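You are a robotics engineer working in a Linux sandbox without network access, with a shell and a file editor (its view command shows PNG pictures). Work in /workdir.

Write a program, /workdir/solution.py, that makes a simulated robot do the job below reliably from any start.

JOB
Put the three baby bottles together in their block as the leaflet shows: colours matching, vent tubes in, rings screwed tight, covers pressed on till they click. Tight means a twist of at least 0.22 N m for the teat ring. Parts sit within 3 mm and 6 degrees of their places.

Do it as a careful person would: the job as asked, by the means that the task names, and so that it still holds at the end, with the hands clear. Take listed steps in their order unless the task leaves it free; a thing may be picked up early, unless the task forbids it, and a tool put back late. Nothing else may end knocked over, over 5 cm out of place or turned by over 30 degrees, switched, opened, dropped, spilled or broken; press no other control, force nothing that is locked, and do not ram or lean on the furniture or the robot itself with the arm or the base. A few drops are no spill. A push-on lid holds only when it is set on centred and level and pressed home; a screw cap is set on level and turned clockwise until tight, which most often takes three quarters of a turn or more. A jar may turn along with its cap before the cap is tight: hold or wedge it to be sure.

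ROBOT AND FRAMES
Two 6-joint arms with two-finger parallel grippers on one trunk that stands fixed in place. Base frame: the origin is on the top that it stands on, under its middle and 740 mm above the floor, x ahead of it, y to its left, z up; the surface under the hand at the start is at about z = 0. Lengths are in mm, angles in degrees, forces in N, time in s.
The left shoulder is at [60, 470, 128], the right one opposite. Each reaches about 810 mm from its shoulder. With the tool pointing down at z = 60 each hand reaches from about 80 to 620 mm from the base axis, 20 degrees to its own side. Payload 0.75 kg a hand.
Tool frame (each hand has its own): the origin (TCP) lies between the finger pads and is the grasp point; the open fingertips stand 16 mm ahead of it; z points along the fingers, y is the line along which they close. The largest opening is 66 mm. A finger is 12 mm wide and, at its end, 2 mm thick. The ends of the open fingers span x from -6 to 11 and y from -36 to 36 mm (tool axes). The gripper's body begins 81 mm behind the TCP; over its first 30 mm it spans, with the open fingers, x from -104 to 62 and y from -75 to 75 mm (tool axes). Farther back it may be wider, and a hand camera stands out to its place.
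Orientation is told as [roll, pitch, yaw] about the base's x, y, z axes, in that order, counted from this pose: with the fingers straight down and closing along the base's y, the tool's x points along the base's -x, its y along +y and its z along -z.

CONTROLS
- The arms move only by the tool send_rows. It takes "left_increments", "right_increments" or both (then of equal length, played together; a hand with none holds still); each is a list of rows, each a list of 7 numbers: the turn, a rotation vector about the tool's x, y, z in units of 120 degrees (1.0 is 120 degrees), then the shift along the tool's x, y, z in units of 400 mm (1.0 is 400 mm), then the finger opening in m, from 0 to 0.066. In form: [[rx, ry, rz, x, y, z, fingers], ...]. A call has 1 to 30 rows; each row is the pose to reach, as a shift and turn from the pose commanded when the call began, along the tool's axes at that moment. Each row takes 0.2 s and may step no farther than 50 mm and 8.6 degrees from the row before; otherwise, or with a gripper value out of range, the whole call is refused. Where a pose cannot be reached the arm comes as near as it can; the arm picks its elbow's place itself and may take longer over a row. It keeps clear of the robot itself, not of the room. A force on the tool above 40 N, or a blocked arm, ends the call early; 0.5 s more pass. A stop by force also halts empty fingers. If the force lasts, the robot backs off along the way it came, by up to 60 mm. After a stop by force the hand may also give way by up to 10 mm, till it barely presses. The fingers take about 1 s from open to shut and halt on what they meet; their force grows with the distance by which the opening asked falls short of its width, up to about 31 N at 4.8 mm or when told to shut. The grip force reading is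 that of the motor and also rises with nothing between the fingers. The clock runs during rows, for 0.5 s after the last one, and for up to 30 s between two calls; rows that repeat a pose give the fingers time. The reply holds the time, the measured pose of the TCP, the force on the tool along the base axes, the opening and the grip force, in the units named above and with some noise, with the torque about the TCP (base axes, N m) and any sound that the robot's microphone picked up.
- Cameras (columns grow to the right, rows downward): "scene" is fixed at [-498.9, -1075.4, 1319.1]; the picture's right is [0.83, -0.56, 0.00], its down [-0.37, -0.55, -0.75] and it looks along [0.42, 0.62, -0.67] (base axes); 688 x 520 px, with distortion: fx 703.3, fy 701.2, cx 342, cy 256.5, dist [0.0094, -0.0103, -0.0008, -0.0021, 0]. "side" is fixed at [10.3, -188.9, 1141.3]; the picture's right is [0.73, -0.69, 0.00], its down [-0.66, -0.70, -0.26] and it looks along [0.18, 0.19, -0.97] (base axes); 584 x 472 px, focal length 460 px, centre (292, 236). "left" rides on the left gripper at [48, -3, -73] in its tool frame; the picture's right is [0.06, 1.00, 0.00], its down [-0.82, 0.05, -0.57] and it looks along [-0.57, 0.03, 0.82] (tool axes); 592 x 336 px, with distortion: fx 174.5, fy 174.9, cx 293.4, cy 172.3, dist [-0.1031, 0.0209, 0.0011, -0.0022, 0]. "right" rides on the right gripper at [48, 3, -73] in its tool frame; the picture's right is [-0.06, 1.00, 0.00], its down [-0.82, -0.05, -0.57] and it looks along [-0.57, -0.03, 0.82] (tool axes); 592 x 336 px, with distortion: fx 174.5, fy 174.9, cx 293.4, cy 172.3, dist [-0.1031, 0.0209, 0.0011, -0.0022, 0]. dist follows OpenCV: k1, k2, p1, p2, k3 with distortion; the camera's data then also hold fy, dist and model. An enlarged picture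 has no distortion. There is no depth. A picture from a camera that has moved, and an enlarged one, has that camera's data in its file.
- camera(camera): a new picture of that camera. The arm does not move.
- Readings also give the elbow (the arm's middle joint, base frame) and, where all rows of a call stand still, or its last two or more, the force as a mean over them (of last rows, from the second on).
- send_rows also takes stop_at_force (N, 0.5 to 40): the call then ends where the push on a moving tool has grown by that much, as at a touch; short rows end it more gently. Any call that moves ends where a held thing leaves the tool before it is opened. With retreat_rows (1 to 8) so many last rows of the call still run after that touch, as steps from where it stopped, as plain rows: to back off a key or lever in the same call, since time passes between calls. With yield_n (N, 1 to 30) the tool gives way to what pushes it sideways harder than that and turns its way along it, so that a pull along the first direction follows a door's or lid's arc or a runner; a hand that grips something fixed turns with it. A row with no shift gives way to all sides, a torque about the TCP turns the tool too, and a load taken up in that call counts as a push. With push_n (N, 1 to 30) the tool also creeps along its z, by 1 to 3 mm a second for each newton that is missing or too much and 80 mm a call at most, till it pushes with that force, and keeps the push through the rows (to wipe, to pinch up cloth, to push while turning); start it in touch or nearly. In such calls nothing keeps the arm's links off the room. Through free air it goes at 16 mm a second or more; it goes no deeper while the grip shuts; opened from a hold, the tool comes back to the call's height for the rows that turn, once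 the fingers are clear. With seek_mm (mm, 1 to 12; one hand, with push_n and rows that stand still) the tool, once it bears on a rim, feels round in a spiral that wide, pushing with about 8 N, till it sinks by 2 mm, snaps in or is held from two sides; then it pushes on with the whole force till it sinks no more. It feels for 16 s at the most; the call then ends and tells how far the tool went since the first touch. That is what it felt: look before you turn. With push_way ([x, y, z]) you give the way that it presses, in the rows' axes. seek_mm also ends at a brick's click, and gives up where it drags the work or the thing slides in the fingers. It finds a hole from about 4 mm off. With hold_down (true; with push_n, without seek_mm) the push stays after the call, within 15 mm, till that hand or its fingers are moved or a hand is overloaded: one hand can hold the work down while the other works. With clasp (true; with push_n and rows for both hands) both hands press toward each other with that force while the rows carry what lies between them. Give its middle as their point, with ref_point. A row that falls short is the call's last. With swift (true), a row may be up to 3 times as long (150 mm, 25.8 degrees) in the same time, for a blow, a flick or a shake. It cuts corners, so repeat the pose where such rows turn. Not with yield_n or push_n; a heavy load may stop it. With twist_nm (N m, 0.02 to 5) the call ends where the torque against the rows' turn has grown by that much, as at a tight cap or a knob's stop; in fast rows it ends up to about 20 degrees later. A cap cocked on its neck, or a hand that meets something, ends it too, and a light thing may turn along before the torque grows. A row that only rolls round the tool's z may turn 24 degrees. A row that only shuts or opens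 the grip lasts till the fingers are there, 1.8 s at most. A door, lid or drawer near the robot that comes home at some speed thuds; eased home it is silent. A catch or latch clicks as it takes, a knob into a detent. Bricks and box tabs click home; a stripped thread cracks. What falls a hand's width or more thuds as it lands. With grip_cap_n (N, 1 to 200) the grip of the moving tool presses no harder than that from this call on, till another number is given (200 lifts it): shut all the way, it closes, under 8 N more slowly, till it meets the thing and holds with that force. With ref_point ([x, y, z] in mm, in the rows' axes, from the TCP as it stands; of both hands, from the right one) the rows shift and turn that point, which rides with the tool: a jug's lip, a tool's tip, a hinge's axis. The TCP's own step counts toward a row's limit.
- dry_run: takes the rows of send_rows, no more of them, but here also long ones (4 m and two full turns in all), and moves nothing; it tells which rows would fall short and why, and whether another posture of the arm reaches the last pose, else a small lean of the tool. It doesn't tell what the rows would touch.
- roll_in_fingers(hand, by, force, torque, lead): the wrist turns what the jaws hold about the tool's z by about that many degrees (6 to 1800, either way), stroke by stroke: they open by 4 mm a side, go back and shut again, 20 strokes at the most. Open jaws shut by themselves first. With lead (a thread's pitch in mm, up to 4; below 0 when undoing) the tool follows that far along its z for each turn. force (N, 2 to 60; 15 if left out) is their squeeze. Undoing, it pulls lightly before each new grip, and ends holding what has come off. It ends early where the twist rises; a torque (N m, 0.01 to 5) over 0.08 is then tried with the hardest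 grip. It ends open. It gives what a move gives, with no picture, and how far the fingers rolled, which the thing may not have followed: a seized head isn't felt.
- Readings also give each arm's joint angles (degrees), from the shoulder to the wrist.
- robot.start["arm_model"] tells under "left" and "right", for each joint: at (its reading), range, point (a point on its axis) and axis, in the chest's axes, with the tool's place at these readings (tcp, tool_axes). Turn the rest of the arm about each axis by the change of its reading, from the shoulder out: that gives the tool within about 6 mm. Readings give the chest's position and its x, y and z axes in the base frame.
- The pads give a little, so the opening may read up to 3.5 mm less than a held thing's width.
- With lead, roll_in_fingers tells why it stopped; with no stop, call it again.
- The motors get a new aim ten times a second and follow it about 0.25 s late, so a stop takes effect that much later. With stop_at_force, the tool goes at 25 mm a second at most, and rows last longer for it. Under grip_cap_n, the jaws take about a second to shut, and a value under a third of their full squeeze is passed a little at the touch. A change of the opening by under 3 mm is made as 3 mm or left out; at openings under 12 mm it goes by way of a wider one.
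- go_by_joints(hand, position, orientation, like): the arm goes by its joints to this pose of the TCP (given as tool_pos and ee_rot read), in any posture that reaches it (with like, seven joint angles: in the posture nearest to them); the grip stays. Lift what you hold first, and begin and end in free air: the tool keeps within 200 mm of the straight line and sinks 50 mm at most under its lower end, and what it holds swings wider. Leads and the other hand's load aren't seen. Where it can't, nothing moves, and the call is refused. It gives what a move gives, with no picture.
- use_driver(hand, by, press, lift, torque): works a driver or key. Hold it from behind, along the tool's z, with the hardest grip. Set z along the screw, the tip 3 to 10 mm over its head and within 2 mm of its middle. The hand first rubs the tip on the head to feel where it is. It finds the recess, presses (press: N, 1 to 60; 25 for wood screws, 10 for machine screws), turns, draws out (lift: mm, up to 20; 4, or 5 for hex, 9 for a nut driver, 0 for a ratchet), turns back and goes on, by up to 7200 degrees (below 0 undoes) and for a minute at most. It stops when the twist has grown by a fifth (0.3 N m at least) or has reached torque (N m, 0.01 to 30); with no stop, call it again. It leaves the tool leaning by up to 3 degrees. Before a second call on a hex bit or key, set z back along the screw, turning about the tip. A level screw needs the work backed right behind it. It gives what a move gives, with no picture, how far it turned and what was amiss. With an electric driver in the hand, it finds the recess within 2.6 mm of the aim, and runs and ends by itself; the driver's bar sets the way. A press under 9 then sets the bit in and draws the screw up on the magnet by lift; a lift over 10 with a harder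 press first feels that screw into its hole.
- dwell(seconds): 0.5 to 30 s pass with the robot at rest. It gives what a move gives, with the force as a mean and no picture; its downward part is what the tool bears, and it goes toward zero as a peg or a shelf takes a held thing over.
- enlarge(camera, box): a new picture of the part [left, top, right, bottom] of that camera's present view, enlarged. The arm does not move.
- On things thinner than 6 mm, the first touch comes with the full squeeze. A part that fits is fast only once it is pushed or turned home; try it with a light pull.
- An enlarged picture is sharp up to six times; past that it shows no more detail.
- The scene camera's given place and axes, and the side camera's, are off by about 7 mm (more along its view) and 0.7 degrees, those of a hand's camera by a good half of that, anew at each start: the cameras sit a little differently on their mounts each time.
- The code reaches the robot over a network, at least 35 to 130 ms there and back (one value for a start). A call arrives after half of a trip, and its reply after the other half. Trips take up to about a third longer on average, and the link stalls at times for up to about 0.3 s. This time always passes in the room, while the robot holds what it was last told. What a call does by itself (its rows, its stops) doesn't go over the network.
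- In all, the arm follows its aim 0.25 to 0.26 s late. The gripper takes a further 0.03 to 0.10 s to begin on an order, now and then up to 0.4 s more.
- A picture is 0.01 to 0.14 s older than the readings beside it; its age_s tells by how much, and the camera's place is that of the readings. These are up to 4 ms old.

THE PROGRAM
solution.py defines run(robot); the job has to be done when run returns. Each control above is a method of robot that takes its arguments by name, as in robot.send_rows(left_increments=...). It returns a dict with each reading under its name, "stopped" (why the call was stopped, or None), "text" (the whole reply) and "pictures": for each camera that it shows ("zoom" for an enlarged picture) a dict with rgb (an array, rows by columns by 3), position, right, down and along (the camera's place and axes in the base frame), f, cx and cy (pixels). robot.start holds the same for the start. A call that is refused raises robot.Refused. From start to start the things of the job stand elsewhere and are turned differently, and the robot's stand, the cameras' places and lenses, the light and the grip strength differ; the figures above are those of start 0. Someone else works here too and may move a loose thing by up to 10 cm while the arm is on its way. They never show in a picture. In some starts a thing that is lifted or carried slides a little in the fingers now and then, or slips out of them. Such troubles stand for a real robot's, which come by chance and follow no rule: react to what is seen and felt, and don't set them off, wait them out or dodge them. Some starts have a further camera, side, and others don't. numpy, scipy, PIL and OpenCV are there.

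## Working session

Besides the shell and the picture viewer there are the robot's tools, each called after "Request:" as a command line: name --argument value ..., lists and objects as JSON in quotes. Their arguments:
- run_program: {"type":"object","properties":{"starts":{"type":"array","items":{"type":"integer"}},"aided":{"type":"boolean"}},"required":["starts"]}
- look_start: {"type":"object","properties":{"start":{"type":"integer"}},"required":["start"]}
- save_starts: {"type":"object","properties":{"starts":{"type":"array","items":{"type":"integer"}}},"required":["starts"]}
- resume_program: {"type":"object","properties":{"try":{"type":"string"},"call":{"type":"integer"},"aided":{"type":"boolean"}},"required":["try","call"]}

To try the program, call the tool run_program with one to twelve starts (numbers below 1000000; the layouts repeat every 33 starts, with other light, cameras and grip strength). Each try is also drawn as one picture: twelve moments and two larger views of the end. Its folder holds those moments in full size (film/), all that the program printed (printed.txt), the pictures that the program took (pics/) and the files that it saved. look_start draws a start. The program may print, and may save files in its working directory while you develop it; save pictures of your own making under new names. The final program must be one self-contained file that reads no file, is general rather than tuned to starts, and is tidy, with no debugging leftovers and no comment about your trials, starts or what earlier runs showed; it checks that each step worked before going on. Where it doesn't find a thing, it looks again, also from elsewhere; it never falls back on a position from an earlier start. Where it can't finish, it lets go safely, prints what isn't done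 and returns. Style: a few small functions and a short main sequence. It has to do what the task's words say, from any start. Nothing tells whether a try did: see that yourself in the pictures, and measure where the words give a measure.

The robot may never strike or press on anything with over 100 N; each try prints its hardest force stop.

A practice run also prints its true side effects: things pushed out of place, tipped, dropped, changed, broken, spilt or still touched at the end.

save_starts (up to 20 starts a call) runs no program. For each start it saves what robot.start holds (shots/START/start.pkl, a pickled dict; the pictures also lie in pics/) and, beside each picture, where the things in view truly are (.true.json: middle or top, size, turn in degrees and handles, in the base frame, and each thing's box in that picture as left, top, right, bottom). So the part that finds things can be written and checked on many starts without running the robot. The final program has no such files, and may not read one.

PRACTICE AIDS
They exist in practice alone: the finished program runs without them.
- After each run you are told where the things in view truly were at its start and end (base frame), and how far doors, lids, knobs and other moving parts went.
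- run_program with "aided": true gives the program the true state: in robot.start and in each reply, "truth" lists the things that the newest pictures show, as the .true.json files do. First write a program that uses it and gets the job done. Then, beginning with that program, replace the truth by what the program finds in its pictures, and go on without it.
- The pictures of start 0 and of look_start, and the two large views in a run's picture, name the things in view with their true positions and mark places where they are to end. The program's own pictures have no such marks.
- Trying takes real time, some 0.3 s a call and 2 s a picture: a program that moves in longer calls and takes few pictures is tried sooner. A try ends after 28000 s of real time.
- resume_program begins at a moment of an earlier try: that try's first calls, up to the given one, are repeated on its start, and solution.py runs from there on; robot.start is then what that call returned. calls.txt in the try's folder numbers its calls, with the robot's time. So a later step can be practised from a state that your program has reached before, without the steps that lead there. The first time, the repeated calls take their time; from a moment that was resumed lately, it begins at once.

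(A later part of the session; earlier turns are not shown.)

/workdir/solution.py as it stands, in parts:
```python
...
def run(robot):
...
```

```bash
cd /workdir; cat src/45_search.py src/50_scene.py
```

```text
# ---------------------------------------------------------------- finding things in a picture

# For each kind: the height of its middle, the tilts at which it can rest, the least share of its edges to be met.
MIDDLE = dict(block=30, stand=84, leaflet=0, bottle=54, tube=72, ring=9, cover=25)
RESTS = dict(bottle=(0, 90), tube=(0, 78.5), ring=(0, 117), cover=(0, 90, 180))
CONVINCING = dict(block=.7, stand=.82, leaflet=.85, bottle=.58, tube=.7, ring=.62, cover=.72)


def resting(kind, lean):
    """The pose of a thing that rests on the table at this tilt, with its middle over the origin."""
    T = spin(1, lean) @ pose(-MIDDLE[kind] * UP)
    return shifted(T, -UP * carry(T, surface(kind) if lean else [(0, 0, 0)])[:, 2].min())


def unexplained(view, points, others):
    """Those of these points that lie neither in a known thing nor in line with one."""
    for kind, T in others:
        behind = points + (0 if kind in BOXES else 80) * unit(points - view.eye)
        points = points[~blocks_view(kind, T, behind, view.eye) & (distance(kind, T, points) > 4)]
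    return points


def spots_for(view, thing, height, step):
    """The points at this height where the picture shows the thing's colour."""
    bounds = np.s_[300:640:step, -400:400:step] if thing.kind == 'leaflet' else np.s_[-90:660:step, -740:720:step]
    spots = np.mgrid[bounds].reshape(2, -1).T
    spots = np.c_[spots, np.full(len(spots), height)]
    if thing.kind == 'leaflet':
        return spots
    shows = view.share(thing.colour) * view.open * (view.pale() if thing.colour == 'white' else 1)
    shows = cv2.dilate(shows, np.ones((int(view.focal[0] * dict(bottle=.17, ring=.08).get(thing.kind, .012)),) * 2))
    return spots[(sample(shows, view.project(spots)) > .5) & (unit(view.eye - spots)[:, 2] > .6)]


def contrast(view, thing, poses, width):
    """For each pose, how far the thing's colour lies inside its outline and not outside."""
    pieces = outline(thing, np.array([0, -50, 2000.] if thing.kind in BOXES else [250., 0, 350]))
    points, out = (np.vstack([p[i] for p in pieces if p[0] == thing.colour]) for i in (1, 2))
    points, out = (a[::len(a) // 30 + 1] for a in (points, out))
    inner, outer = (view.project(carry(poses, points + side * out)) for side in (-min(width, 3), width))
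    share = view.share(thing.colour)
    if thing.colour == 'white':
        brighter = (sample(view.hsv[2], inner) + 1) / (sample(view.hsv[2], outer) + 1)
        score = sample(share, inner) * ramp(brighter, 1.03, 1.2)
    else:
        score = np.maximum(sample(share, inner) - sample(share, outer), 0)
    return (score * sample(view.open, outer)).mean(1)


def likely_poses(view, thing, lean, others):
    """A few rough poses at which the picture may show the thing, resting at this tilt."""
    rest, step = resting(thing.kind, lean), 8 if thing.kind in BOXES else 4
    spots = unexplained(view, spots_for(view, thing, carry(rest, MIDDLE[thing.kind] * UP)[2], step), others)
    yaws = (np.arange(-115, -64, 3) if thing.kind == 'leaflet' else np.arange(0, 180, 5) if thing.kind in BOXES
            else np.arange(0, 360, 10) if lean % 180 else np.zeros(1))
    poses = shifted(spin(2, yaws) @ rest, spots[:, None] * (1, 1, 0)).reshape(-1, 4, 4)
    if not len(poses):
        return
    if thing.kind in BODIES:
        eye = np.einsum('ni,nij->nj', view.eye - poses[:, :3, 3], poses[:, :3, :3])
        poses = poses @ spin(2, np.arctan2(eye[:, 1], eye[:, 0]) / DEG)
    scores = np.concatenate([contrast(view, thing, poses[i:i + 4000], step) for i in range(0, len(poses), 4000)])
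    middles = carry(poses, [MIDDLE[thing.kind] * UP])[:, 0]
    for _ in range(7):
        best = np.argmax(scores)
        if scores[best] < .2:
            return
        yield poses[best]
        scores[norm(middles - middles[best]) < 4 * step] = 0


def search(view, thing, others, leans):
    """The best convincing fit of the thing in this picture, if there is one."""
    askew = 5 if len(leans) > 1 else 2.5
    spread, best, most = np.diag([6, 6, 6, askew, askew, 4]) ** 2, None, 0
    for lean in leans:
        for T in likely_poses(view, thing, lean, others):
            fit = Fit(view, thing, T, spread, others)
            if (fit.share > CONVINCING[thing.kind] and fit.shown > (.5 if thing.kind == 'leaflet' else .68)
                    and fit.stretch < 4.5 and len(unexplained(view, carry(fit.T, [MIDDLE[thing.kind] * UP]), others))):
                merit = fit.share * (2 + fit.shown) - fit.stretch / 20
                best, most = (fit, merit) if merit > most else (best, most)
    return best


# ---------------------------------------------------------------- the scene

FLAT, LOOSE = [40, 40, .5, .3, .3, 20], [40, 40, 5, 5, 5, 20]
DRIFT, BUMP = np.array([.1, .1, .03, .03, .03, .03]), np.array([2, 2, 1.5, 1.5, 1.5, 1])
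SURE = 2


class Scene:
    """The arms, and all that is known about the things on the table."""

    def __init__(self, robot):
        self.robot, self.belief = robot, Belief()
        self.arms = [Arm(robot, self.belief, side) for side in ('left', 'right')]
        kinds = ([('block', 'wood'), ('stand', 'white'), ('leaflet', 'white')]
                 + [(kind, colour) for kind in ('bottle', 'ring') for colour in COLOURS]
                 + [('tube', 'blue'), ('cover', 'white')] * 3)
        self.things = [Thing(self.belief, kind, colour) for kind, colour in kinds]
        self.block, self.stand, self.leaflet = self.things[:3]
        self.marks = np.zeros((len(POCKETS), len(COLOURS)))

    def parts(self, kind):
        return [thing for thing in self.things if thing.kind == kind]

    def lacking(self, kind, rider):
        """The parts of one kind that have no part of the other kind fitted to them."""
        return [part for part in self.parts(kind) if not any(r.fitted and r.parent is part for r in self.parts(rider))]

    def in_hand(self):
        return self.arms[0].held or self.arms[1].held

    def lose(self, thing):
        thing.attach(None, thing.pose(), LOOSE)
        thing.credit = 0

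    def others(self, *left_out):
        return [(thing.kind, thing.pose()) for thing in self.things if thing.credit and thing not in left_out]

    def obstacles(self, *left_out):
        fixed = [('mast', pose((-10, 0, 0)))] + [('shoulder', arm.origin) for arm in self.arms]
        return fixed + self.others(*left_out, *[arm.held for arm in self.arms])

    def look(self, arm, box=None, wanted=()):
        """Takes a picture, follows the known things in it and searches it for the wanted ones."""
        reply = self.robot.enlarge(camera=arm.side, box=box) if box else self.robot.camera(camera=arm.side)
        picture = reply['pictures']['zoom' if box else arm.side]
        arm.stand_at(camera_pose(picture) @ inv(arm.mount))
        view = View(picture, arm.camera, arm.gains)
        if not arm.held and not box:
            arm.fingers.gap = arm.gap
            fit = Fit(view, arm.fingers, arm.fingers.pose(), self.belief.spread(arm.fingers, arm.camera), [])
            if fit.share > .5:
                self.accept(view, arm.fingers, fit)
        view.cover_fingers(arm.tool.pose(), arm.gap)
        for thing in self.things:
            thing.seen = False
        known = [thing for thing in self.things if thing.credit and norm(thing.place() - view.eye) < 650]
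        if np.trace(self.belief.spread(arm.camera)[3:, 3:]) > 1.5:
            known.sort(key=lambda thing: -self.fit(view, thing).worth(thing))
        for thing in known:
            self.follow(view, thing)
        self.discover(view, [thing for thing in wanted if not thing.credit])
        if self.block.seen and not any(bottle.handled for bottle in self.parts('bottle')):
            self.read_marks(view)
        return view

    def accept(self, view, thing, fit):
        self.belief.observe(thing, view.camera, fit.seen, fit.root)
        view.update()
        thing.seen = True

    def fit(self, view, thing):
        spread = self.belief.spread(thing, view.camera) + np.diag(BUMP ** 2)
        return Fit(view, thing, thing.pose(), spread, self.others(thing))

    def follow(self, view, thing):
        """Fits a thing near where it is believed to be, and keeps count of how well that goes."""
        self.belief.loosen(thing.slot, DRIFT)
        fit = self.fit(view, thing)
        enough = CONVINCING[thing.kind] * (.75 if thing.credit >= SURE else .92)
        if fit.share > enough and fit.met > 12 and fit.stretch < 5:
            if self.belief.surprise(thing, view.camera, fit.seen, fit.root) > 4:
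                self.belief.loosen(thing.slot, 2 * BUMP)
            self.accept(view, thing, fit)
            if norm(view.eye - thing.seen_from) > 60 and fit.shown > .6:
                thing.credit, thing.seen_from = min(thing.credit + 1, SURE + 1), view.eye
        elif fit.shown > .6 and unit(view.eye - thing.place())[2] > .6 and not thing.parent:
            thing.credit -= 1

    def discover(self, view, wanted):
        """Searches a picture for things whose places are unknown."""
        hopeless = set()
        for thing in wanted:
            if (thing.kind, thing.colour) in hopeless:
                continue
            leans = RESTS[thing.kind] if thing.handled or thing.kind == 'tube' else [0]
            fit = search(view, thing, self.others(), leans)
            if not fit:
                hopeless.add((thing.kind, thing.colour))
                continue
            thing.attach(None, fit.guess, LOOSE if len(leans) > 1 else FLAT)
            thing.credit, thing.seen_from = 1, view.eye
            self.accept(view, thing, fit)
            if thing is self.block:
                self.marks[:] = 0

    def read_marks(self, view):
        """Adds up which colours show on the block's top beside each pocket."""
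        for votes, x in zip(self.marks, POCKETS):
            points = carry(self.block.pose(), [(x + dx, y, 30) for dx in range(-20, 21, 5) for y in (-37, 37)])
            for kind, T in self.others(self.block):
                points = points[~blocks_view(kind, T, points, view.eye)]
            pixels = view.project(points)
            votes += [sample(view.share(colour) * view.open, pixels).sum() for colour in COLOURS]

    def pocket(self, colour):
        """Where the pocket that is marked with this colour lies along the block."""
        order = max(itertools.permutations(range(3)), key=lambda order: self.marks[order, range(3)].sum())
        return POCKETS[order[COLOURS.index(colour)]]

    def go(self, arm, T):
        """Takes a hand to a pose by a free way, with the other arm parked."""
        for other in self.arms:
            if other is not arm and not other.parked:
                self.park(other)
        self.travel(arm, T)

    def travel(self, arm, T):
        arm.parked = False
        ceiling = 135 if self.leaflet.credit else 280
        for _ in range(2):
            arm.follow(route(arm, T, self.obstacles(), ceiling))
            if norm(arm.miss((0, 0, 0), T[:3, 3])) < 14:
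                return
            arm.rest()
        raise Trouble('the %s arm did not get there' % arm.side)

    def park(self, arm):
        self.travel(arm, pose(arm.origin[:3, 3] + (210, 0, 190)) @ DOWN)
        arm.parked = True


# ---------------------------------------------------------------- looking round

ZOOMS = ([40, 0, 336, 168], [256, 0, 552, 168])
SPOTS = ((230, 60), (380, 260), (470, 480), (250, 520), (130, 290))


def inspect(scene, spot, turn=0, height=310, arms=None):
    """Looks at a spot from above, with the arm that does so most easily, and searches for what is missing."""
    def stance(arm):
        x, y = spot[:2] - arm.origin[:2, 3]
        return (*vantage(arm, spot, np.arctan2(y, x) / DEG + turn, height, scene.obstacles()), arm)

    cost, T, arm = min(map(stance, arms or scene.arms), key=lambda option: option[0] + option[2].parked)
    if np.isfinite(cost):
        scene.go(arm, T)
        for box in (None, *ZOOMS):
            scene.look(arm, box, scene.things)


def survey(scene, turn):
    for arm, side in zip(scene.arms, (1, -1)):
        for x, y in SPOTS:
            if not all(thing.credit for thing in scene.things):
                inspect(scene, np.array([x, side * y, 0.]), turn * side, arms=[arm])


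def locate(scene):
    """Makes sure of the place of every thing: looks where it was last, then all over the table."""
    for round_, turn in enumerate((0, 70, -70, 140, -140, 30, -30)):
        for thing in scene.things:
            if thing.credit < SURE and thing.seen_from.any():
                inspect(scene, carry(thing.pose(), MIDDLE[thing.kind] * UP) * (1, 1, 0), turn + 45, 270)
        if round_ or not any(thing.seen_from.any() and not thing.credit for thing in scene.things):
            survey(scene, turn)
        if all(thing.credit >= SURE for thing in scene.things):
            return
    missing = {thing.kind for thing in scene.things if not thing.credit} - {'stand', 'leaflet'}
    if missing:
        raise Trouble('not found: ' + ', '.join(missing))
```

```bash
cd /workdir; cat src/60_skills.py src/70_main.py; cat dev/t17.py dev/h.py
```

```text
# ---------------------------------------------------------------- picking and placing

class Hold:
    """A way to hold a part: the fingertips' height on it, its width there, the opening before and the squeeze."""

    def __init__(self, tips, width, opening, squeeze, leans=range(-60, 61, 10)):
        self.width, self.opening, self.squeeze = width, opening, squeeze
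        self.grips = np.array([grip(tips, lean) for lean in leans])


ACROSS = (-110, -90, -70, 70, 90, 110)
HOLDS = dict(bottle=[Hold(96, 37, 58, 200)], ring=[Hold(4, 49.5, 66, 200)], cover=[Hold(14, 48, 66, 16)],
             tube=[Hold(75.5, 14, 27, 18)] + [Hold(z, 7.6, 24, 18, ACROSS) for z in (12, 30, 48)])
# How a part goes onto its seat: the seat's height in the holder, the height on the part of what has to line up,
# and the heights above the seat at which the hand pauses, first in the free and then in touch.
SEATS = dict(bottle=(8, 0, (50, 33, 26), (14, -2)), tube=(41.5, 70.5, (90, 14, 5), (-1.5,)),
             ring=(105.5, 0, (45, 20, 13), (4, -3)), cover=(11, 0, (60, 19, 12), (0,)))
ON_TABLE = (50, 14, 6), (-1,)
SLID = np.array([2, 1, 2, 2, 3, 2])


def sight(scene, arm, thing):
    """Looks at a thing that the hand is about to work on; it counts as lost if it doesn't show."""
    for slack in (0, 2.5):
        scene.belief.loosen(thing.slot, slack * BUMP)
        scene.look(arm)
        if thing.seen:
            return
    scene.lose(thing)
    raise Trouble('a %s is not where it was' % thing.kind)


def check_load(scene, arm):
    """Makes sure that the held part is still there, and sees how it sits in the fingers."""
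    thing = arm.held
    for slack in (1, 3):
        if arm.gap < arm.width - 6:
            break
        scene.belief.loosen(thing.slot, slack * SLID)
        scene.look(arm)
        if thing.seen:
            return
    raise Trouble('a %s has slipped' % thing.kind)


def reach_for(scene, arm, thing, tool, opening):
    """Brings the open fingers round a thing, to a tool pose that keeps to it as its estimate improves."""
    before = thing.pose()
    target = lambda back: like(before, thing.pose()) @ inv(before) @ tool @ pose(-back * UP)
    arm.opening = opening
    scene.go(arm, target(HOVER))
    for _ in range(3):
        sight(scene, arm, thing)
        off = step_between(arm.tool.pose(), target(HOVER))
        if norm(off[:3]) < 5 and norm(off[3:]) < 2:
            break
        arm.straight(target(HOVER))
    others = scene.obstacles(thing)
    if clearance(arm, arm.joints(np.array([target(back) for back in (30, 12, 0)])), others, opening)[0].min() < 0:
        raise Trouble('a %s is hemmed in' % thing.kind)
    arm.straight(target(22))
    sight(scene, arm, thing)
    for back in (7, 0):
        arm.bring(PINCH, carry(target(back), PINCH))
        arm.trim(PINCH, carry(target(back), PINCH), arm.tool.pose()[:3, 2])


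def pick(scene, arm, thing, hold, tool, lift):
    reach_for(scene, arm, thing, tool, hold.opening)
    thing.handled = True
    arm.shut(hold.squeeze)
    if not hold.width - 4.5 < arm.gap < hold.width + 2.5:
        scene.belief.loosen(thing.slot, 2 * BUMP)
        raise Trouble('the fingers missed a %s' % thing.kind)
    local = inv(arm.tool.pose()) @ thing.pose()
    local = aligned(local, unit(local[:3, 2] * (1, 0, 1)))
    local[1, 3] = 0
    thing.attach(arm.tool, local, [1, .3, 1, .5, 1.5, .5])
    arm.held, arm.width = thing, arm.gap
    arm.straight(shifted(arm.tool.pose(), lift))
    check_load(scene, arm)


def wiggle(arm, point, depth):
    """Feels round in small circles under a light push; tells whether a point of the tool has sunk to this depth."""
    for radius in (.4, .8):
        arm.press(7)
        arm.press(7, [arm.q + (0, 0, 0, x, y, 0) for x, y, _ in np.tile(circle(radius, 0, 8), (2, 1))] + [arm.q])
        if carry(arm.tool.pose(), point)[2] < depth + 3:
            return True
    return False


def put(scene, arm, holder, seat, tool):
    """Sets the held part down on a seat in the holder's frame, or on the table, and lets go."""
    thing = arm.held
    mate, free, touching = SEATS[thing.kind][1:] if holder else (MIDDLE[thing.kind], *ON_TABLE)
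    goal = lambda height: shifted(holder.pose() @ seat if holder else seat, height * UP)
    ends = lambda height: (carry(thing.local, mate * UP), carry(goal(height), mate * UP))
    scene.go(arm, shifted(tool, free[0] * UP))
    for _ in range(3):
        check_load(scene, arm)
        if holder and not (holder.seen or scene.block.seen):
            sight(scene, arm, scene.block)
        upright = like(thing.pose(), goal(free[0])) @ inv(thing.local)
        off = step_between(arm.tool.pose(), upright)
        if norm(off[:3]) < 5 and norm(off[3:]) < 1.5:
            break
        arm.straight(upright)
    for height in free[1:]:
        arm.bring(*ends(height))
        if height == free[1]:
            check_load(scene, arm)
        arm.trim(*ends(height), UP)
    for height in touching:
        point, depth = ends(height)
        arm.bring(point, depth)
        depth = ends(max(height, 0))[1][2]
        if carry(arm.tool.pose(), point)[2] > depth + 4.5 and not wiggle(arm, point, depth):
            raise Trouble('a %s does not go onto its seat' % thing.kind)
    let_go(scene, arm, holder)
    sight(scene, arm, thing)


def let_go(scene, arm, holder=None):
    """Opens the fingers and draws them back."""
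    thing, arm.held = arm.held, None
    if thing:
        thing.attach(holder, inv(holder.pose()) @ thing.pose() if holder else thing.pose(), [1.5, 1.5, 2, 2, 2, 2])
    arm.open_to(min(arm.gap + 16, OPEN))
    arm.straight(arm.tool.pose() @ pose(-HOVER * UP))


class Errand:
    """Taking one part to its seat: in one grasp, or else with a stop on the table."""
    STOPOVER = 9

    def __init__(self, scene, thing, holder):
        self.scene, self.thing, self.holder = scene, thing, holder
        x = scene.pocket(thing.colour) if holder is scene.block else 0
        self.seat, self.holds, self.stops = pose((x, 0, SEATS[thing.kind][0])), HOLDS[thing.kind], None
        self.goal, self.obstacles = holder.pose() @ self.seat, scene.obstacles(thing)
        self.rise = SEATS[thing.kind][2][0] * UP

    def costs(self, T, lift):
        """The cost of meeting the part at T, for each arm and grip."""
        return np.array([np.concatenate([visits(arm, T, hold.grips, lift, hold.opening, self.obstacles)[0].min(1)
                                         for hold in self.holds]) for arm in self.scene.arms])

    def stopovers(self):
        """Poses on the table: each with the costs of meeting the part there and of taking it on from there."""
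        if self.stops is None:
            rests = spin(2, np.arange(0, 360, 60)) @ resting('tube', RESTS['tube'][1]) if self.thing.kind == 'tube' \
                else [np.eye(4)]
            poses = [shifted(rest, spot) for spot in free_spots(self.obstacles, 12) for rest in rests]
            last, there = self.costs(self.goal, self.rise), [self.costs(T, ON_TABLE[0][0] * UP) for T in poses]
            self.stops = [(T, costs, (costs + last).min() + self.STOPOVER) for T, costs in zip(poses, there)]
        return self.stops

    def plan(self, stopping=True):
        """The cheapest first grasp: its cost, arm, hold, tool pose and lift."""
        T = self.thing.pose()
        lift = self.rise if self.thing.parent else 55 * way_out(self.thing.kind, T, self.obstacles)
        first, onward = self.costs(T, lift), self.costs(self.goal, self.rise)
        if stopping and (first + onward).min() > first.min() + onward.min() + self.STOPOVER:
            onward = np.min([onward] + [costs + rest for _, costs, rest in self.stopovers()], 0)
        side, index = np.unravel_index(np.argmin(first + onward), first.shape)
        arm, (hold, chosen) = self.scene.arms[side], [(hold, g) for hold in self.holds for g in hold.grips][index]
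        costs, tools = visits(arm, T, chosen[None], lift, hold.opening, self.obstacles)
        return (first + onward)[side, index], arm, hold, tools[0, np.argmin(costs)], lift

    def deliver(self, arm, straight_on):
        """Puts the held part on its seat if this grasp allows it, else on the table."""
        def option(holder, seat, T, lift, rest):
            costs, tools = visits(arm, T, inv(self.thing.local)[None], lift, arm.gap + 16, self.obstacles)
            costs = costs[0] + (np.nan_to_num(arm.joints(tools[0])[:, 5] - arm.q[5]) / 200) ** 2
            return costs.min() + rest, holder, seat, tools[0, np.argmin(costs)]

        options = [option(self.holder, self.seat, self.goal, self.rise, 0)] if straight_on else []
        if not options or options[0][0] > 2 * self.STOPOVER:
            options += [option(None, T, T, ON_TABLE[0][0] * UP, min(rest, 99)) for T, _, rest in self.stopovers()]
        cost, *where = min(options, key=lambda option: option[0], default=[np.inf])
        if not np.isfinite(cost):
            raise Trouble('there is nowhere to put a %s' % self.thing.kind)
        put(self.scene, arm, *where)

    def done(self):
        """Whether the part sits squarely on its seat."""
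        off = inv(self.seat) @ self.thing.local
        x, y, z = carry(off, SEATS[self.thing.kind][1] * UP) - SEATS[self.thing.kind][1] * UP
        return self.thing.parent is self.holder and np.hypot(x, y) < 2.5 and z < 4 and tilt(off) < 5


def install(scene, thing, holder):
    """Takes a part to its seat on the holder."""
    for _ in range(3):
        errand = Errand(scene, thing, holder)
        if errand.done():
            return
        arm = next((arm for arm in scene.arms if arm.held is thing), None)
        if not arm:
            cost, arm, *grasp = errand.plan()
            if not np.isfinite(cost):
                raise Trouble('a %s cannot be grasped' % thing.kind)
            pick(scene, arm, thing, *grasp)
        errand.deliver(arm, True)
    if not Errand(scene, thing, holder).done():
        raise Trouble('a %s does not sit right' % thing.kind)


# ---------------------------------------------------------------- screwing and pressing

TIGHT_HEIGHT, TIGHT_TWIST = 100.5, .27


def stroke_for(scene, ring):
    """The arm, grip, first tool pose and angle of the longest clockwise stroke on a ring."""
    options = []
    for arm, lean in itertools.product(scene.arms, (0, -8, 8, -16, 16, -26, 26)):
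        held = grip(14.5, lean, (.5, 0, 13))
        costs, tools = (a[0, ::-1] for a in visits(arm, aligned(ring.pose(), UP), held[None], 0 * UP, 58,
                                                   scene.obstacles(ring)))
        q = arm.joints(tools)
        onward = (costs < 30) & np.roll(costs < 30, -1) & (np.abs(np.roll(q, -1, 0) - q).max(1) < 30)
        steps = [np.argmin(np.r_[np.roll(onward, -i), False]) for i in range(len(q))]
        first = np.argmax(steps)
        if steps[first] >= 4:
            merit = min(steps[first], 20) - abs(lean) - np.median(np.roll(costs, -first)[:steps[first]])
            options.append((merit, arm, held, tools[first], 10 * steps[first]))
    if not options:
        raise Trouble('a ring is out of reach')
    return max(options, key=lambda option: option[0])[1:]


def swing(arm, held, angle, pace):
    """The joint angles that turn the hand clockwise about the axis of what it grips."""
    turns = spin(2, -np.linspace(0, angle, int(abs(angle) / pace) + 2)[1:])
    return joints_for(frames(arm.q)[6] @ inv(held) @ turns @ held)


def screw(scene, ring):
    """Turns a ring till it is tight. The fingertips bear on its ledge, and their push wedges the bottle in the block."""
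    arm, held, tool, span = stroke_for(scene, ring)
    reach_for(scene, arm, ring, tool, 58)
    turned = 0
    while turned < 1500:
        arm.shut(200)
        if not 39 < arm.gap < 45.5:
            raise Trouble('the fingers missed the ledge of a ring')
        last = turned >= 600
        force, angle = (35, min(span, 60)) if last else (14 if turned < 200 else 22, span)
        arm.press(force)
        stopped = arm.press(force, swing(arm, held, angle, 2 if last else 7), twist_nm=TIGHT_TWIST)
        turned += angle
        arm.press(0)
        if stopped and 'torque' in stopped:
            break
        arm.open_to(58)
        scene.belief.loosen(ring.slot, BUMP / 2)
        arm.follow(arm.joints(shifted(arm.tool.pose(), 5 * UP) @ inv(held) @ spin(2, np.linspace(0, angle, 12)) @ held))
        sight(scene, arm, ring)
        goal = carry(like(arm.tool.pose() @ inv(held), ring.pose()) @ held, PINCH)
        arm.bring(PINCH, goal)
        arm.trim(PINCH, goal, UP)
    let_go(scene, arm)
    scene.belief.loosen(ring.slot, BUMP)
    sight(scene, arm, ring)
    if turned >= 1500 or abs(ring.local[2, 3] - TIGHT_HEIGHT) > 2.5:
        raise Trouble('a ring is not tight')


def click_on(scene, cover):
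    """Presses on a cover with the shut fingertips till it clicks."""
    tips = np.array([3.2, 0, FINGERTIP])
    grips = np.array([grip(52, lean, tips) for lean in range(-30, 31, 10)])
    options = [(*visits(arm, cover.pose(), grips, 0 * UP, 0, scene.obstacles(cover)), arm) for arm in scene.arms]
    costs, tools, arm = min(options, key=lambda option: option[0].min() + 2 * option[2].parked)
    reach_for(scene, arm, cover, tools[np.unravel_index(np.argmin(costs), costs.shape)], 0)
    arm.bring(tips, carry(cover.pose(), 47 * UP))
    for force in (14, 24, 34):
        if 'snap' not in arm.heard:
            arm.press(force)
    arm.press(0)
    let_go(scene, arm)
    scene.belief.loosen(cover.slot, BUMP)
    sight(scene, arm, cover)
    if 'snap' not in arm.heard and cover.local[2, 3] > SEATS['cover'][0] + 1.5:
        raise Trouble('a cover does not click on')


# ---------------------------------------------------------------- the job

def recover(scene):
    """Gets the hands clear after a step has failed, and notes what has slipped out of them."""
    for arm in scene.arms:
        if arm.parked:
            continue
        arm.press(0)
        if arm.held and arm.gap < arm.width - 6:
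            scene.lose(arm.held)
            arm.held = None
        if arm.held:
            arm.straight(shifted(arm.tool.pose(), 30 * UP))
        else:
            let_go(scene, arm)


def insist(scene, step, *things):
    """Tries a step several times, and looks round again between the tries."""
    for tries_left in range(6, -1, -1):
        try:
            locate(scene)
            return step(scene, *things)
        except Trouble:
            if not tries_left:
                raise
            try:
                recover(scene)
            except Trouble:
                pass


def easiest(scene, kind, holders):
    """Of the loose parts of a kind and the holders that lack one, the pair to do next."""
    parts = [part for part in scene.parts(kind) if not part.fitted]
    costs = np.array([[min(Errand(scene, part, holder).plan(False)[0], 30) for holder in holders] for part in parts])
    order = min(itertools.permutations(range(len(parts))), key=lambda order: costs[range(len(parts)), order].sum())
    first = np.argmin(costs[range(len(parts)), order])
    return parts[first], holders[order[first]]


def fit_bottle(scene):
    bottles = [bottle for bottle in scene.parts('bottle') if not bottle.fitted]
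    bottle = scene.in_hand() or min(bottles, key=lambda bottle: Errand(scene, bottle, scene.block).plan(False)[0])
    install(scene, bottle, scene.block)
    bottle.fitted = True


def fit_tube(scene):
    tube, bottle = easiest(scene, 'tube', scene.lacking('bottle', 'tube'))
    tube = scene.in_hand() or tube
    install(scene, tube, bottle)
    tube.fitted = True


def fit_ring(scene):
    bottles = {bottle.colour: bottle for bottle in scene.lacking('bottle', 'ring')}
    rings = [ring for ring in scene.parts('ring') if not ring.fitted]
    ring = scene.in_hand() or min(rings, key=lambda ring: Errand(scene, ring, bottles[ring.colour]).plan(False)[0])
    install(scene, ring, bottles[ring.colour])
    screw(scene, ring)
    ring.fitted = True


def fit_cover(scene):
    cover, ring = easiest(scene, 'cover', scene.lacking('ring', 'cover'))
    cover = scene.in_hand() or cover
    for arm in scene.arms:
        arm.heard = ''
    install(scene, cover, ring)
    click_on(scene, cover)
    cover.fitted = True


def run(robot):
    scene = Scene(robot)
    try:
        for step in (fit_bottle, fit_tube, fit_ring, fit_cover):
            for _ in COLOURS:
                insist(scene, step)
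    except Trouble as trouble:
        print('Stopped, because', trouble)
        print('Not fitted:', ', '.join('%s %s' % (part.colour, part.kind) for part in scene.things[3:] if not part.fitted))
    for arm in scene.arms:
        if not arm.parked:
            scene.park(arm)
from h import *
import glob
LAY=pickle.load(open('/workdir/v/layouts.pkl','rb'))
def scene_for(s):
    st=pickle.load(open(f'/workdir/shots/{s}/start.pkl','rb')); S=Scene(type('R',(),dict(start=st))); free=list(S.things)
    for k,col,c,t in truth_list(LAY[s]):
        th=[x for x in free if x.kind==k][0]; free.remove(th); th.credit=3
        if k=='leaflet': T=pose(c,(0,0,t['yaw']))
        else: T=pose(c)@spin(2,t['yaw'])@spin(1,t['tilt'])@pose((0,0,-MID[k]))
        th.attach(None,T,np.zeros(6))
    S.marks=np.eye(3); return S
def one(s):
    S=scene_for(s); out=[]; t0=time.time()
    def do(th,holder):
        e=Errand(S,th,holder); c,arm,hold,tool,lift=e.plan(); lean=np.arccos(-(inv(th.pose())@tool)[2,2])/DEG
        out.append('%s%s%.0f/%.0f%s'%(th.kind[0],arm.side[0].upper(),c,lean,'*' if e.stops else '')); th.attach(holder,e.seat,np.zeros(6)); th.fitted=True
    for i in range(3):
        b=min([b for b in S.parts('bottle') if not b.fitted],key=lambda b:Errand(S,b,S.block).plan(False)[0]); do(b,S.block)
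    for i in range(3): do(*easiest(S,'tube',S.lacking('bottle','tube')))
    for r,b in zip(S.parts('ring'),S.parts('bottle')):
        do(r,b)
        try: arm,held,tool,span=stroke_for(S,r); out.append('(%s%d,%d)'%(arm.side[0],span,round(tilt(held@DOWN))))
        except Trouble: out.append('(X)')
    for i in range(3): do(*easiest(S,'cover',S.lacking('ring','cover')))
    return '%2d %.0fs '%(s,time.time()-t0)+' '.join(out)
if __name__=='__main__':
    from multiprocessing import Pool
    for r in Pool(2).imap(one,[int(x) for x in sys.argv[1:]] or range(33)): print(r,flush=True)
import sys; sys.path.insert(0,'/workdir/dev')
from core import *
import pickle,time
np.set_printoptions(precision=1,suppress=True,linewidth=200)
NAMES={'tube stand':'stand','bottle leaflet':'leaflet','bottle block':'block','vented bottle':'bottle','teat ring':'ring','teat cover':'cover','vent tube':'tube'}
MID=dict(stand=42,leaflet=0,block=15,bottle=56,ring=26.5,cover=24.5,tube=42.5)
class Wrap:
    def __init__(s,robot): s.robot=robot; s.start=robot.start; s.n=0; s.truth=robot.start.get('truth',[]); s.Refused=robot.Refused
    def __getattr__(s,name):
        if name.startswith('__'): raise AttributeError
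        def f(**k):
            r=getattr(s.robot,name)(**k); s.n+=1; s.last=r
            if r.get('truth'): s.truth=r['truth']
            known=('clock','left','right','chest')
            extra=[l for l in r['text'].split('\n') if not l.startswith(known) and l.strip()]
            if name not in('camera','enlarge') and (extra or r['stopped']): print('  #%d %s: %s'%(s.n,name,' | '.join(extra)[:400]))
            return r
        return f
    def __getstate__(s): return dict(n=s.n,truth=s.truth)
    def __setstate__(s,d): s.__dict__.update(d)
def overlay(view,fits,k=2):
    im=np.clip(view.image[:,:,::-1],0,255)*(.6+.4*view.open[:,:,None]); im=cv2.resize(im.astype(np.uint8),None,fx=k,fy=k,interpolation=cv2.INTER_CUBIC)
    for f in fits:
        if hasattr(f.edges,'weight'):
            for u,w in zip(f.edges.pixels,f.edges.weight): cv2.circle(im,tuple(np.int32(((u+.5)*k-.5)*16)),8*k,(0,255,255) if w>.4 else (0,0,255),-1,cv2.LINE_AA,4)
            cv2.putText(im,'%.2f'%f.share,tuple(np.int32(f.edges.pixels.mean(0)*k)),0,.4,(255,255,0),1)
    return im
class W:
    def __init__(s,robot):
        s.robot=Wrap(robot); s.b=b=Belief(); s.arms={k:Arm(s.robot,b,k) for k in('left','right')}; s.things=[]; nb=nr=0; cols=['purple','orange','green']
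        for t in robot.start['truth']:
            if t['name'] not in NAMES or t['tilt']>0: continue
            k=NAMES[t['name']]; c=np.array(t['centre'],float)*[1,1,0]; col=None
            if k=='bottle': col=cols[nb]; nb+=1
            if k=='ring': col=cols[nr]; nr+=1
            s.things.append(Thing(b,k,col,None,pose(c,(0,0,t['yaw'])),[.5,.5,.2,.1,.1,.5]))
    def get(s,kind,col=None,near=None):
        L=[t for t in s.things if t.kind==kind and (col is None or t.colour==col)]
        return L[0] if near is None else min(L,key=lambda t:norm(t.place()[:2]-near))
    def look(s,a,at=None,r=60,tag=''):
        if at is None: pic=s.robot.camera(camera=a.side)['pictures'][a.side]
        else:
            a.view.update(); u=a.view.project(np.array(at)+np.vstack([np.eye(3),-np.eye(3)])*r); c=u.mean(0); h=min(max(np.ptp(u[:,1])/2,np.ptp(u[:,0])/2*336/592,30),130); w=h*592/336
            c=np.clip(c,[w,h],[592-w,336-h]); pic=s.robot.enlarge(camera=a.side,box=[int(c[0]-w),int(c[1]-h),int(c[0]+w),int(c[1]+h)])['pictures']['zoom']
        a.stand_at(camera_pose(pic)@inv(a.mount)); v=View(pic,a.camera,a.gains); fits=[]; b=s.b; txt=''
        if at is None: a.view=v
        if not a.held:
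            a.fingers.gap=a.gap; f=Fit(v,a.fingers,a.fingers.pose(),b.spread(a.fingers,a.camera),[]); fits.append(f)
            if f.share>.5: b.observe(a.fingers,a.camera,f.seen,f.root); v.update()
        v.cover_fingers(a.tool.pose(),a.gap)
        for t in s.things:
            f=Fit(v,t,t.pose(),b.spread(t,a.camera),[(o.kind,o.pose()) for o in s.things if o is not t]); fits.append(f)
            if f.share>.45 and f.met>12 and f.surprise<5: b.observe(t,a.camera,f.seen,f.root); v.update()
            if t is a.held: txt='held %.2f n%d %s'%(f.share,f.count,s.inhand(a))
        if tag: cv2.imwrite('o_%03d_%s.png'%(s.robot.n,tag),overlay(v,fits,1)); print('#%d'%s.robot.n,tag,txt)
    def inhand(s,a):
        L=a.held.local; return '%s ax %s'%(L[:3,3],L[:2,2]/DEG)
    def true(s,t):
        c=carry(t.pose(),(0,0,MID[t.kind])); L=[u for u in s.robot.truth if NAMES.get(u['name'])==t.kind]
        if not L: return 'unseen'
        u=min(L,key=lambda u:norm(u['centre']-c)); return '%s est %s true %s yaw %d tilt %d'%(t.kind,c,np.array(u['centre']),u['yaw'],u['tilt'])
    def scene(s,*ts):
        s.robot.camera(camera='side')
        print('   ','; '.join(s.true(t) for t in ts))
    def shot(s,p,cam='scene',r=90):
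        pic=s.robot.start['pictures'][cam]; n=type('N',(),dict(pose=lambda x:camera_pose(pic)))(); v=View(pic,n,np.float32(1)); u=v.project(np.array([p],float))[0]; h=r*pic['f']/norm(p-v.eye)
        s.robot.enlarge(camera=cam,box=[int(u[0]-h*1.3),int(u[1]-h),int(u[0]+h*1.3),int(u[1]+h)])
    def save(s,name):
        for a in s.arms.values(): a.view.maps={}
        pickle.dump(s,open('ck_%s.pkl'%name,'wb')); print('checkpoint',name,s.robot.n)
    @staticmethod
    def load(robot,path,start):
        s=pickle.load(open(path,'rb')); s.robot.robot=robot; s.robot.Refused=robot.Refused; s.robot.start=pickle.load(open(f'/workdir/shots/{start}/start.pkl','rb')); return s
def down(a,p,pitch=0,roll=0):
    d=np.array(p)-a.origin[:3,3]; return pose(p)@spin(2,np.arctan2(d[1],d[0])/DEG)@spin(1,-pitch)@spin(2,roll)@DOWN
def go(a,T,**k):
    q=a.joints(T); assert np.isfinite(q).all(),('unreachable',T[:3,3]); return a.follow([q],**k)
def up(T,dz): return pose((0,0,dz))@T
def show(a,tag=''): print('#%d'%a.robot.n,tag,'p',a.tool.place(),'F',a.force,'T',np.array(a.reply[a.side+'_torque'])*10,'gap',a.gap,a.reply[a.side+'_grasp_force'],'t',a.reply['clock'])
def grab(w,a,t,h,roll=0,pitch=0,hover=50,cap=200):
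    G=lambda: down(a,t.place()+[0,0,h],pitch,roll)@pose((-2,0,0))
    go(a,up(G(),hover)); w.look(a); w.look(a,carry(t.pose(),(0,0,MID[t.kind])),tag='pre'+t.kind); a.settle(up(G(),hover),1.5,1)
    a.straight(up(G(),4)); a.settle(G(),.8); print('off',step_between(a.tool.pose(),G())); a.fingers_to(0,grip_cap_n=cap); show(a,'shut')
    L=inv(a.tool.pose())@t.pose(); print('before',L[:3,3]); t.attach(a.tool,L,[1.5,1,1,1.5,1.5,0]); a.held=t
def release(w,a,parent=None,sig=(1,1,1,1,1,0),opening=66):
    t=a.held; T=t.pose(); a.fingers_to(opening); t.attach(parent,inv(parent.pose())@T if parent else T,sig); a.held=None
def tool_for(a,T):
    t=a.held; now=t.pose(); want=aligned(now,T[:3,2]); want[:3,3]=T[:3,3]; return want@inv(t.local)
def raw(a,rows,**k):
    r=a.robot.send_rows(**{a.side+'_increments':[[0,0,t/120,0,0,z/400,a.opening/1000] for t,z in rows]},**k); a.take(r); return r
def yaws(w,*ts):
    w.robot.camera(camera='side'); o=[]
    for t in ts:
        c=carry(t.pose(),(0,0,MID[t.kind])); u=min([u for u in w.robot.truth if NAMES.get(u['name'])==t.kind],key=lambda u:norm(u['centre'][:2]-c[:2])); o.append('%s %s y%d t%d'%(t.kind,np.int32(u['centre']),u['yaw'],u['tilt']))
    print('     ',' '.join(o))
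def sh2(a,tag=''): print('#%d'%a.robot.n,tag,'p',a.tool.place(),'F',a.force,'Tz %.2f'%a.reply[a.side+'_torque'][2],'roll %.1f'%a.q[5],'gap',a.gap,'t',a.reply['clock'])

def truth_list(truth):
    out=[]; nb=nr=0; cols=['purple','orange','green']
    for t in truth:
        if t['name'] not in NAMES: continue
        k=NAMES[t['name']]; col=None; c=np.array(t['centre'],float)
        if k=='bottle': col=cols[nb%3]; nb+=1
        if k=='ring': col=cols[nr%3]; nr+=1
        if k=='leaflet': c=carry(pose(c*[1,1,0],(0,0,t['yaw'])),(0,-96.5,0))
        out.append((k,col,c,t))
    return out
def err(t,TL,colour=True):
    c=carry(t.pose(),(0,0,MID[t.kind])); L=[u for u in TL if u[0]==t.kind and (not colour or u[1] in(None,t.colour))]
    if not L: return np.full(3,99.),None
    u=min(L,key=lambda u:norm(u[2]-c)); return c-u[2],u[3]
```

```bash
kill -- -$(cat /tmp/bash_jobs.1000/3d973d429df8/pid); cd /workdir/dev; export OMP_NUM_THREADS=1 OPENBLAS_NUM_THREADS=1; timeout 300 python3 -c "
import cProfile,pstats,t17
cProfile.run('print(t17.one(0))','/tmp/p.prof')
pstats.Stats('/tmp/p.prof').sort_stats('tottime').print_stats(14)" | cut -c1-170
```

```text
 0 46s bL0/0 bL0/0 bL0/0 tL3/10 tL3/10 tL7/50 rR6/50 (l330,0) rL2/30 (l330,0) rL0/0 (l230,0) cL0/0 cR0/10 cR2/30
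Wed Dec 30 23:54:54 2026    /tmp/p.prof

         908937 function calls (905339 primitive calls) in 46.269 seconds

   Ordered by: internal time
   List reduced from 482 to 14 due to restriction <14>

   ncalls  tottime  percall  cumtime  percall filename:lineno(function)
    29236   21.257    0.001   21.257    0.001 {method 'reduce' of 'numpy.ufunc' objects}
     7310    9.041    0.001   42.731    0.006 /workdir/dev/core.py:753(distance)
    11093    5.478    0.000    5.524    0.000 /workdir/dev/core.py:46(carry)
    24028    4.304    0.000    4.304    0.000 {built-in method numpy._core._multiarray_umath.c_einsum}
    24028    1.880    0.000    6.232    0.000 /workdir/dev/core.py:38(norm)
      430    1.275    0.003   44.006    0.102 /workdir/dev/core.py:769(room_for)
      384    0.536    0.001   43.990    0.115 /workdir/dev/core.py:778(clearance)
      520    0.210    0.000    0.368    0.001 /workdir/dev/core.py:122(joints_for)
     3968    0.195    0.000    0.213    0.000 /workdir/dev/core.py:23(spin)
      396    0.153    0.000    0.266    0.001 /workdir/dev/core.py:113(frames)
      476    0.121    0.000   44.656    0.094 /workdir/dev/core.py:806(sweep_cost)
      518    0.083    0.000    0.482    0.001 /workdir/dev/core.py:648(joints)
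```

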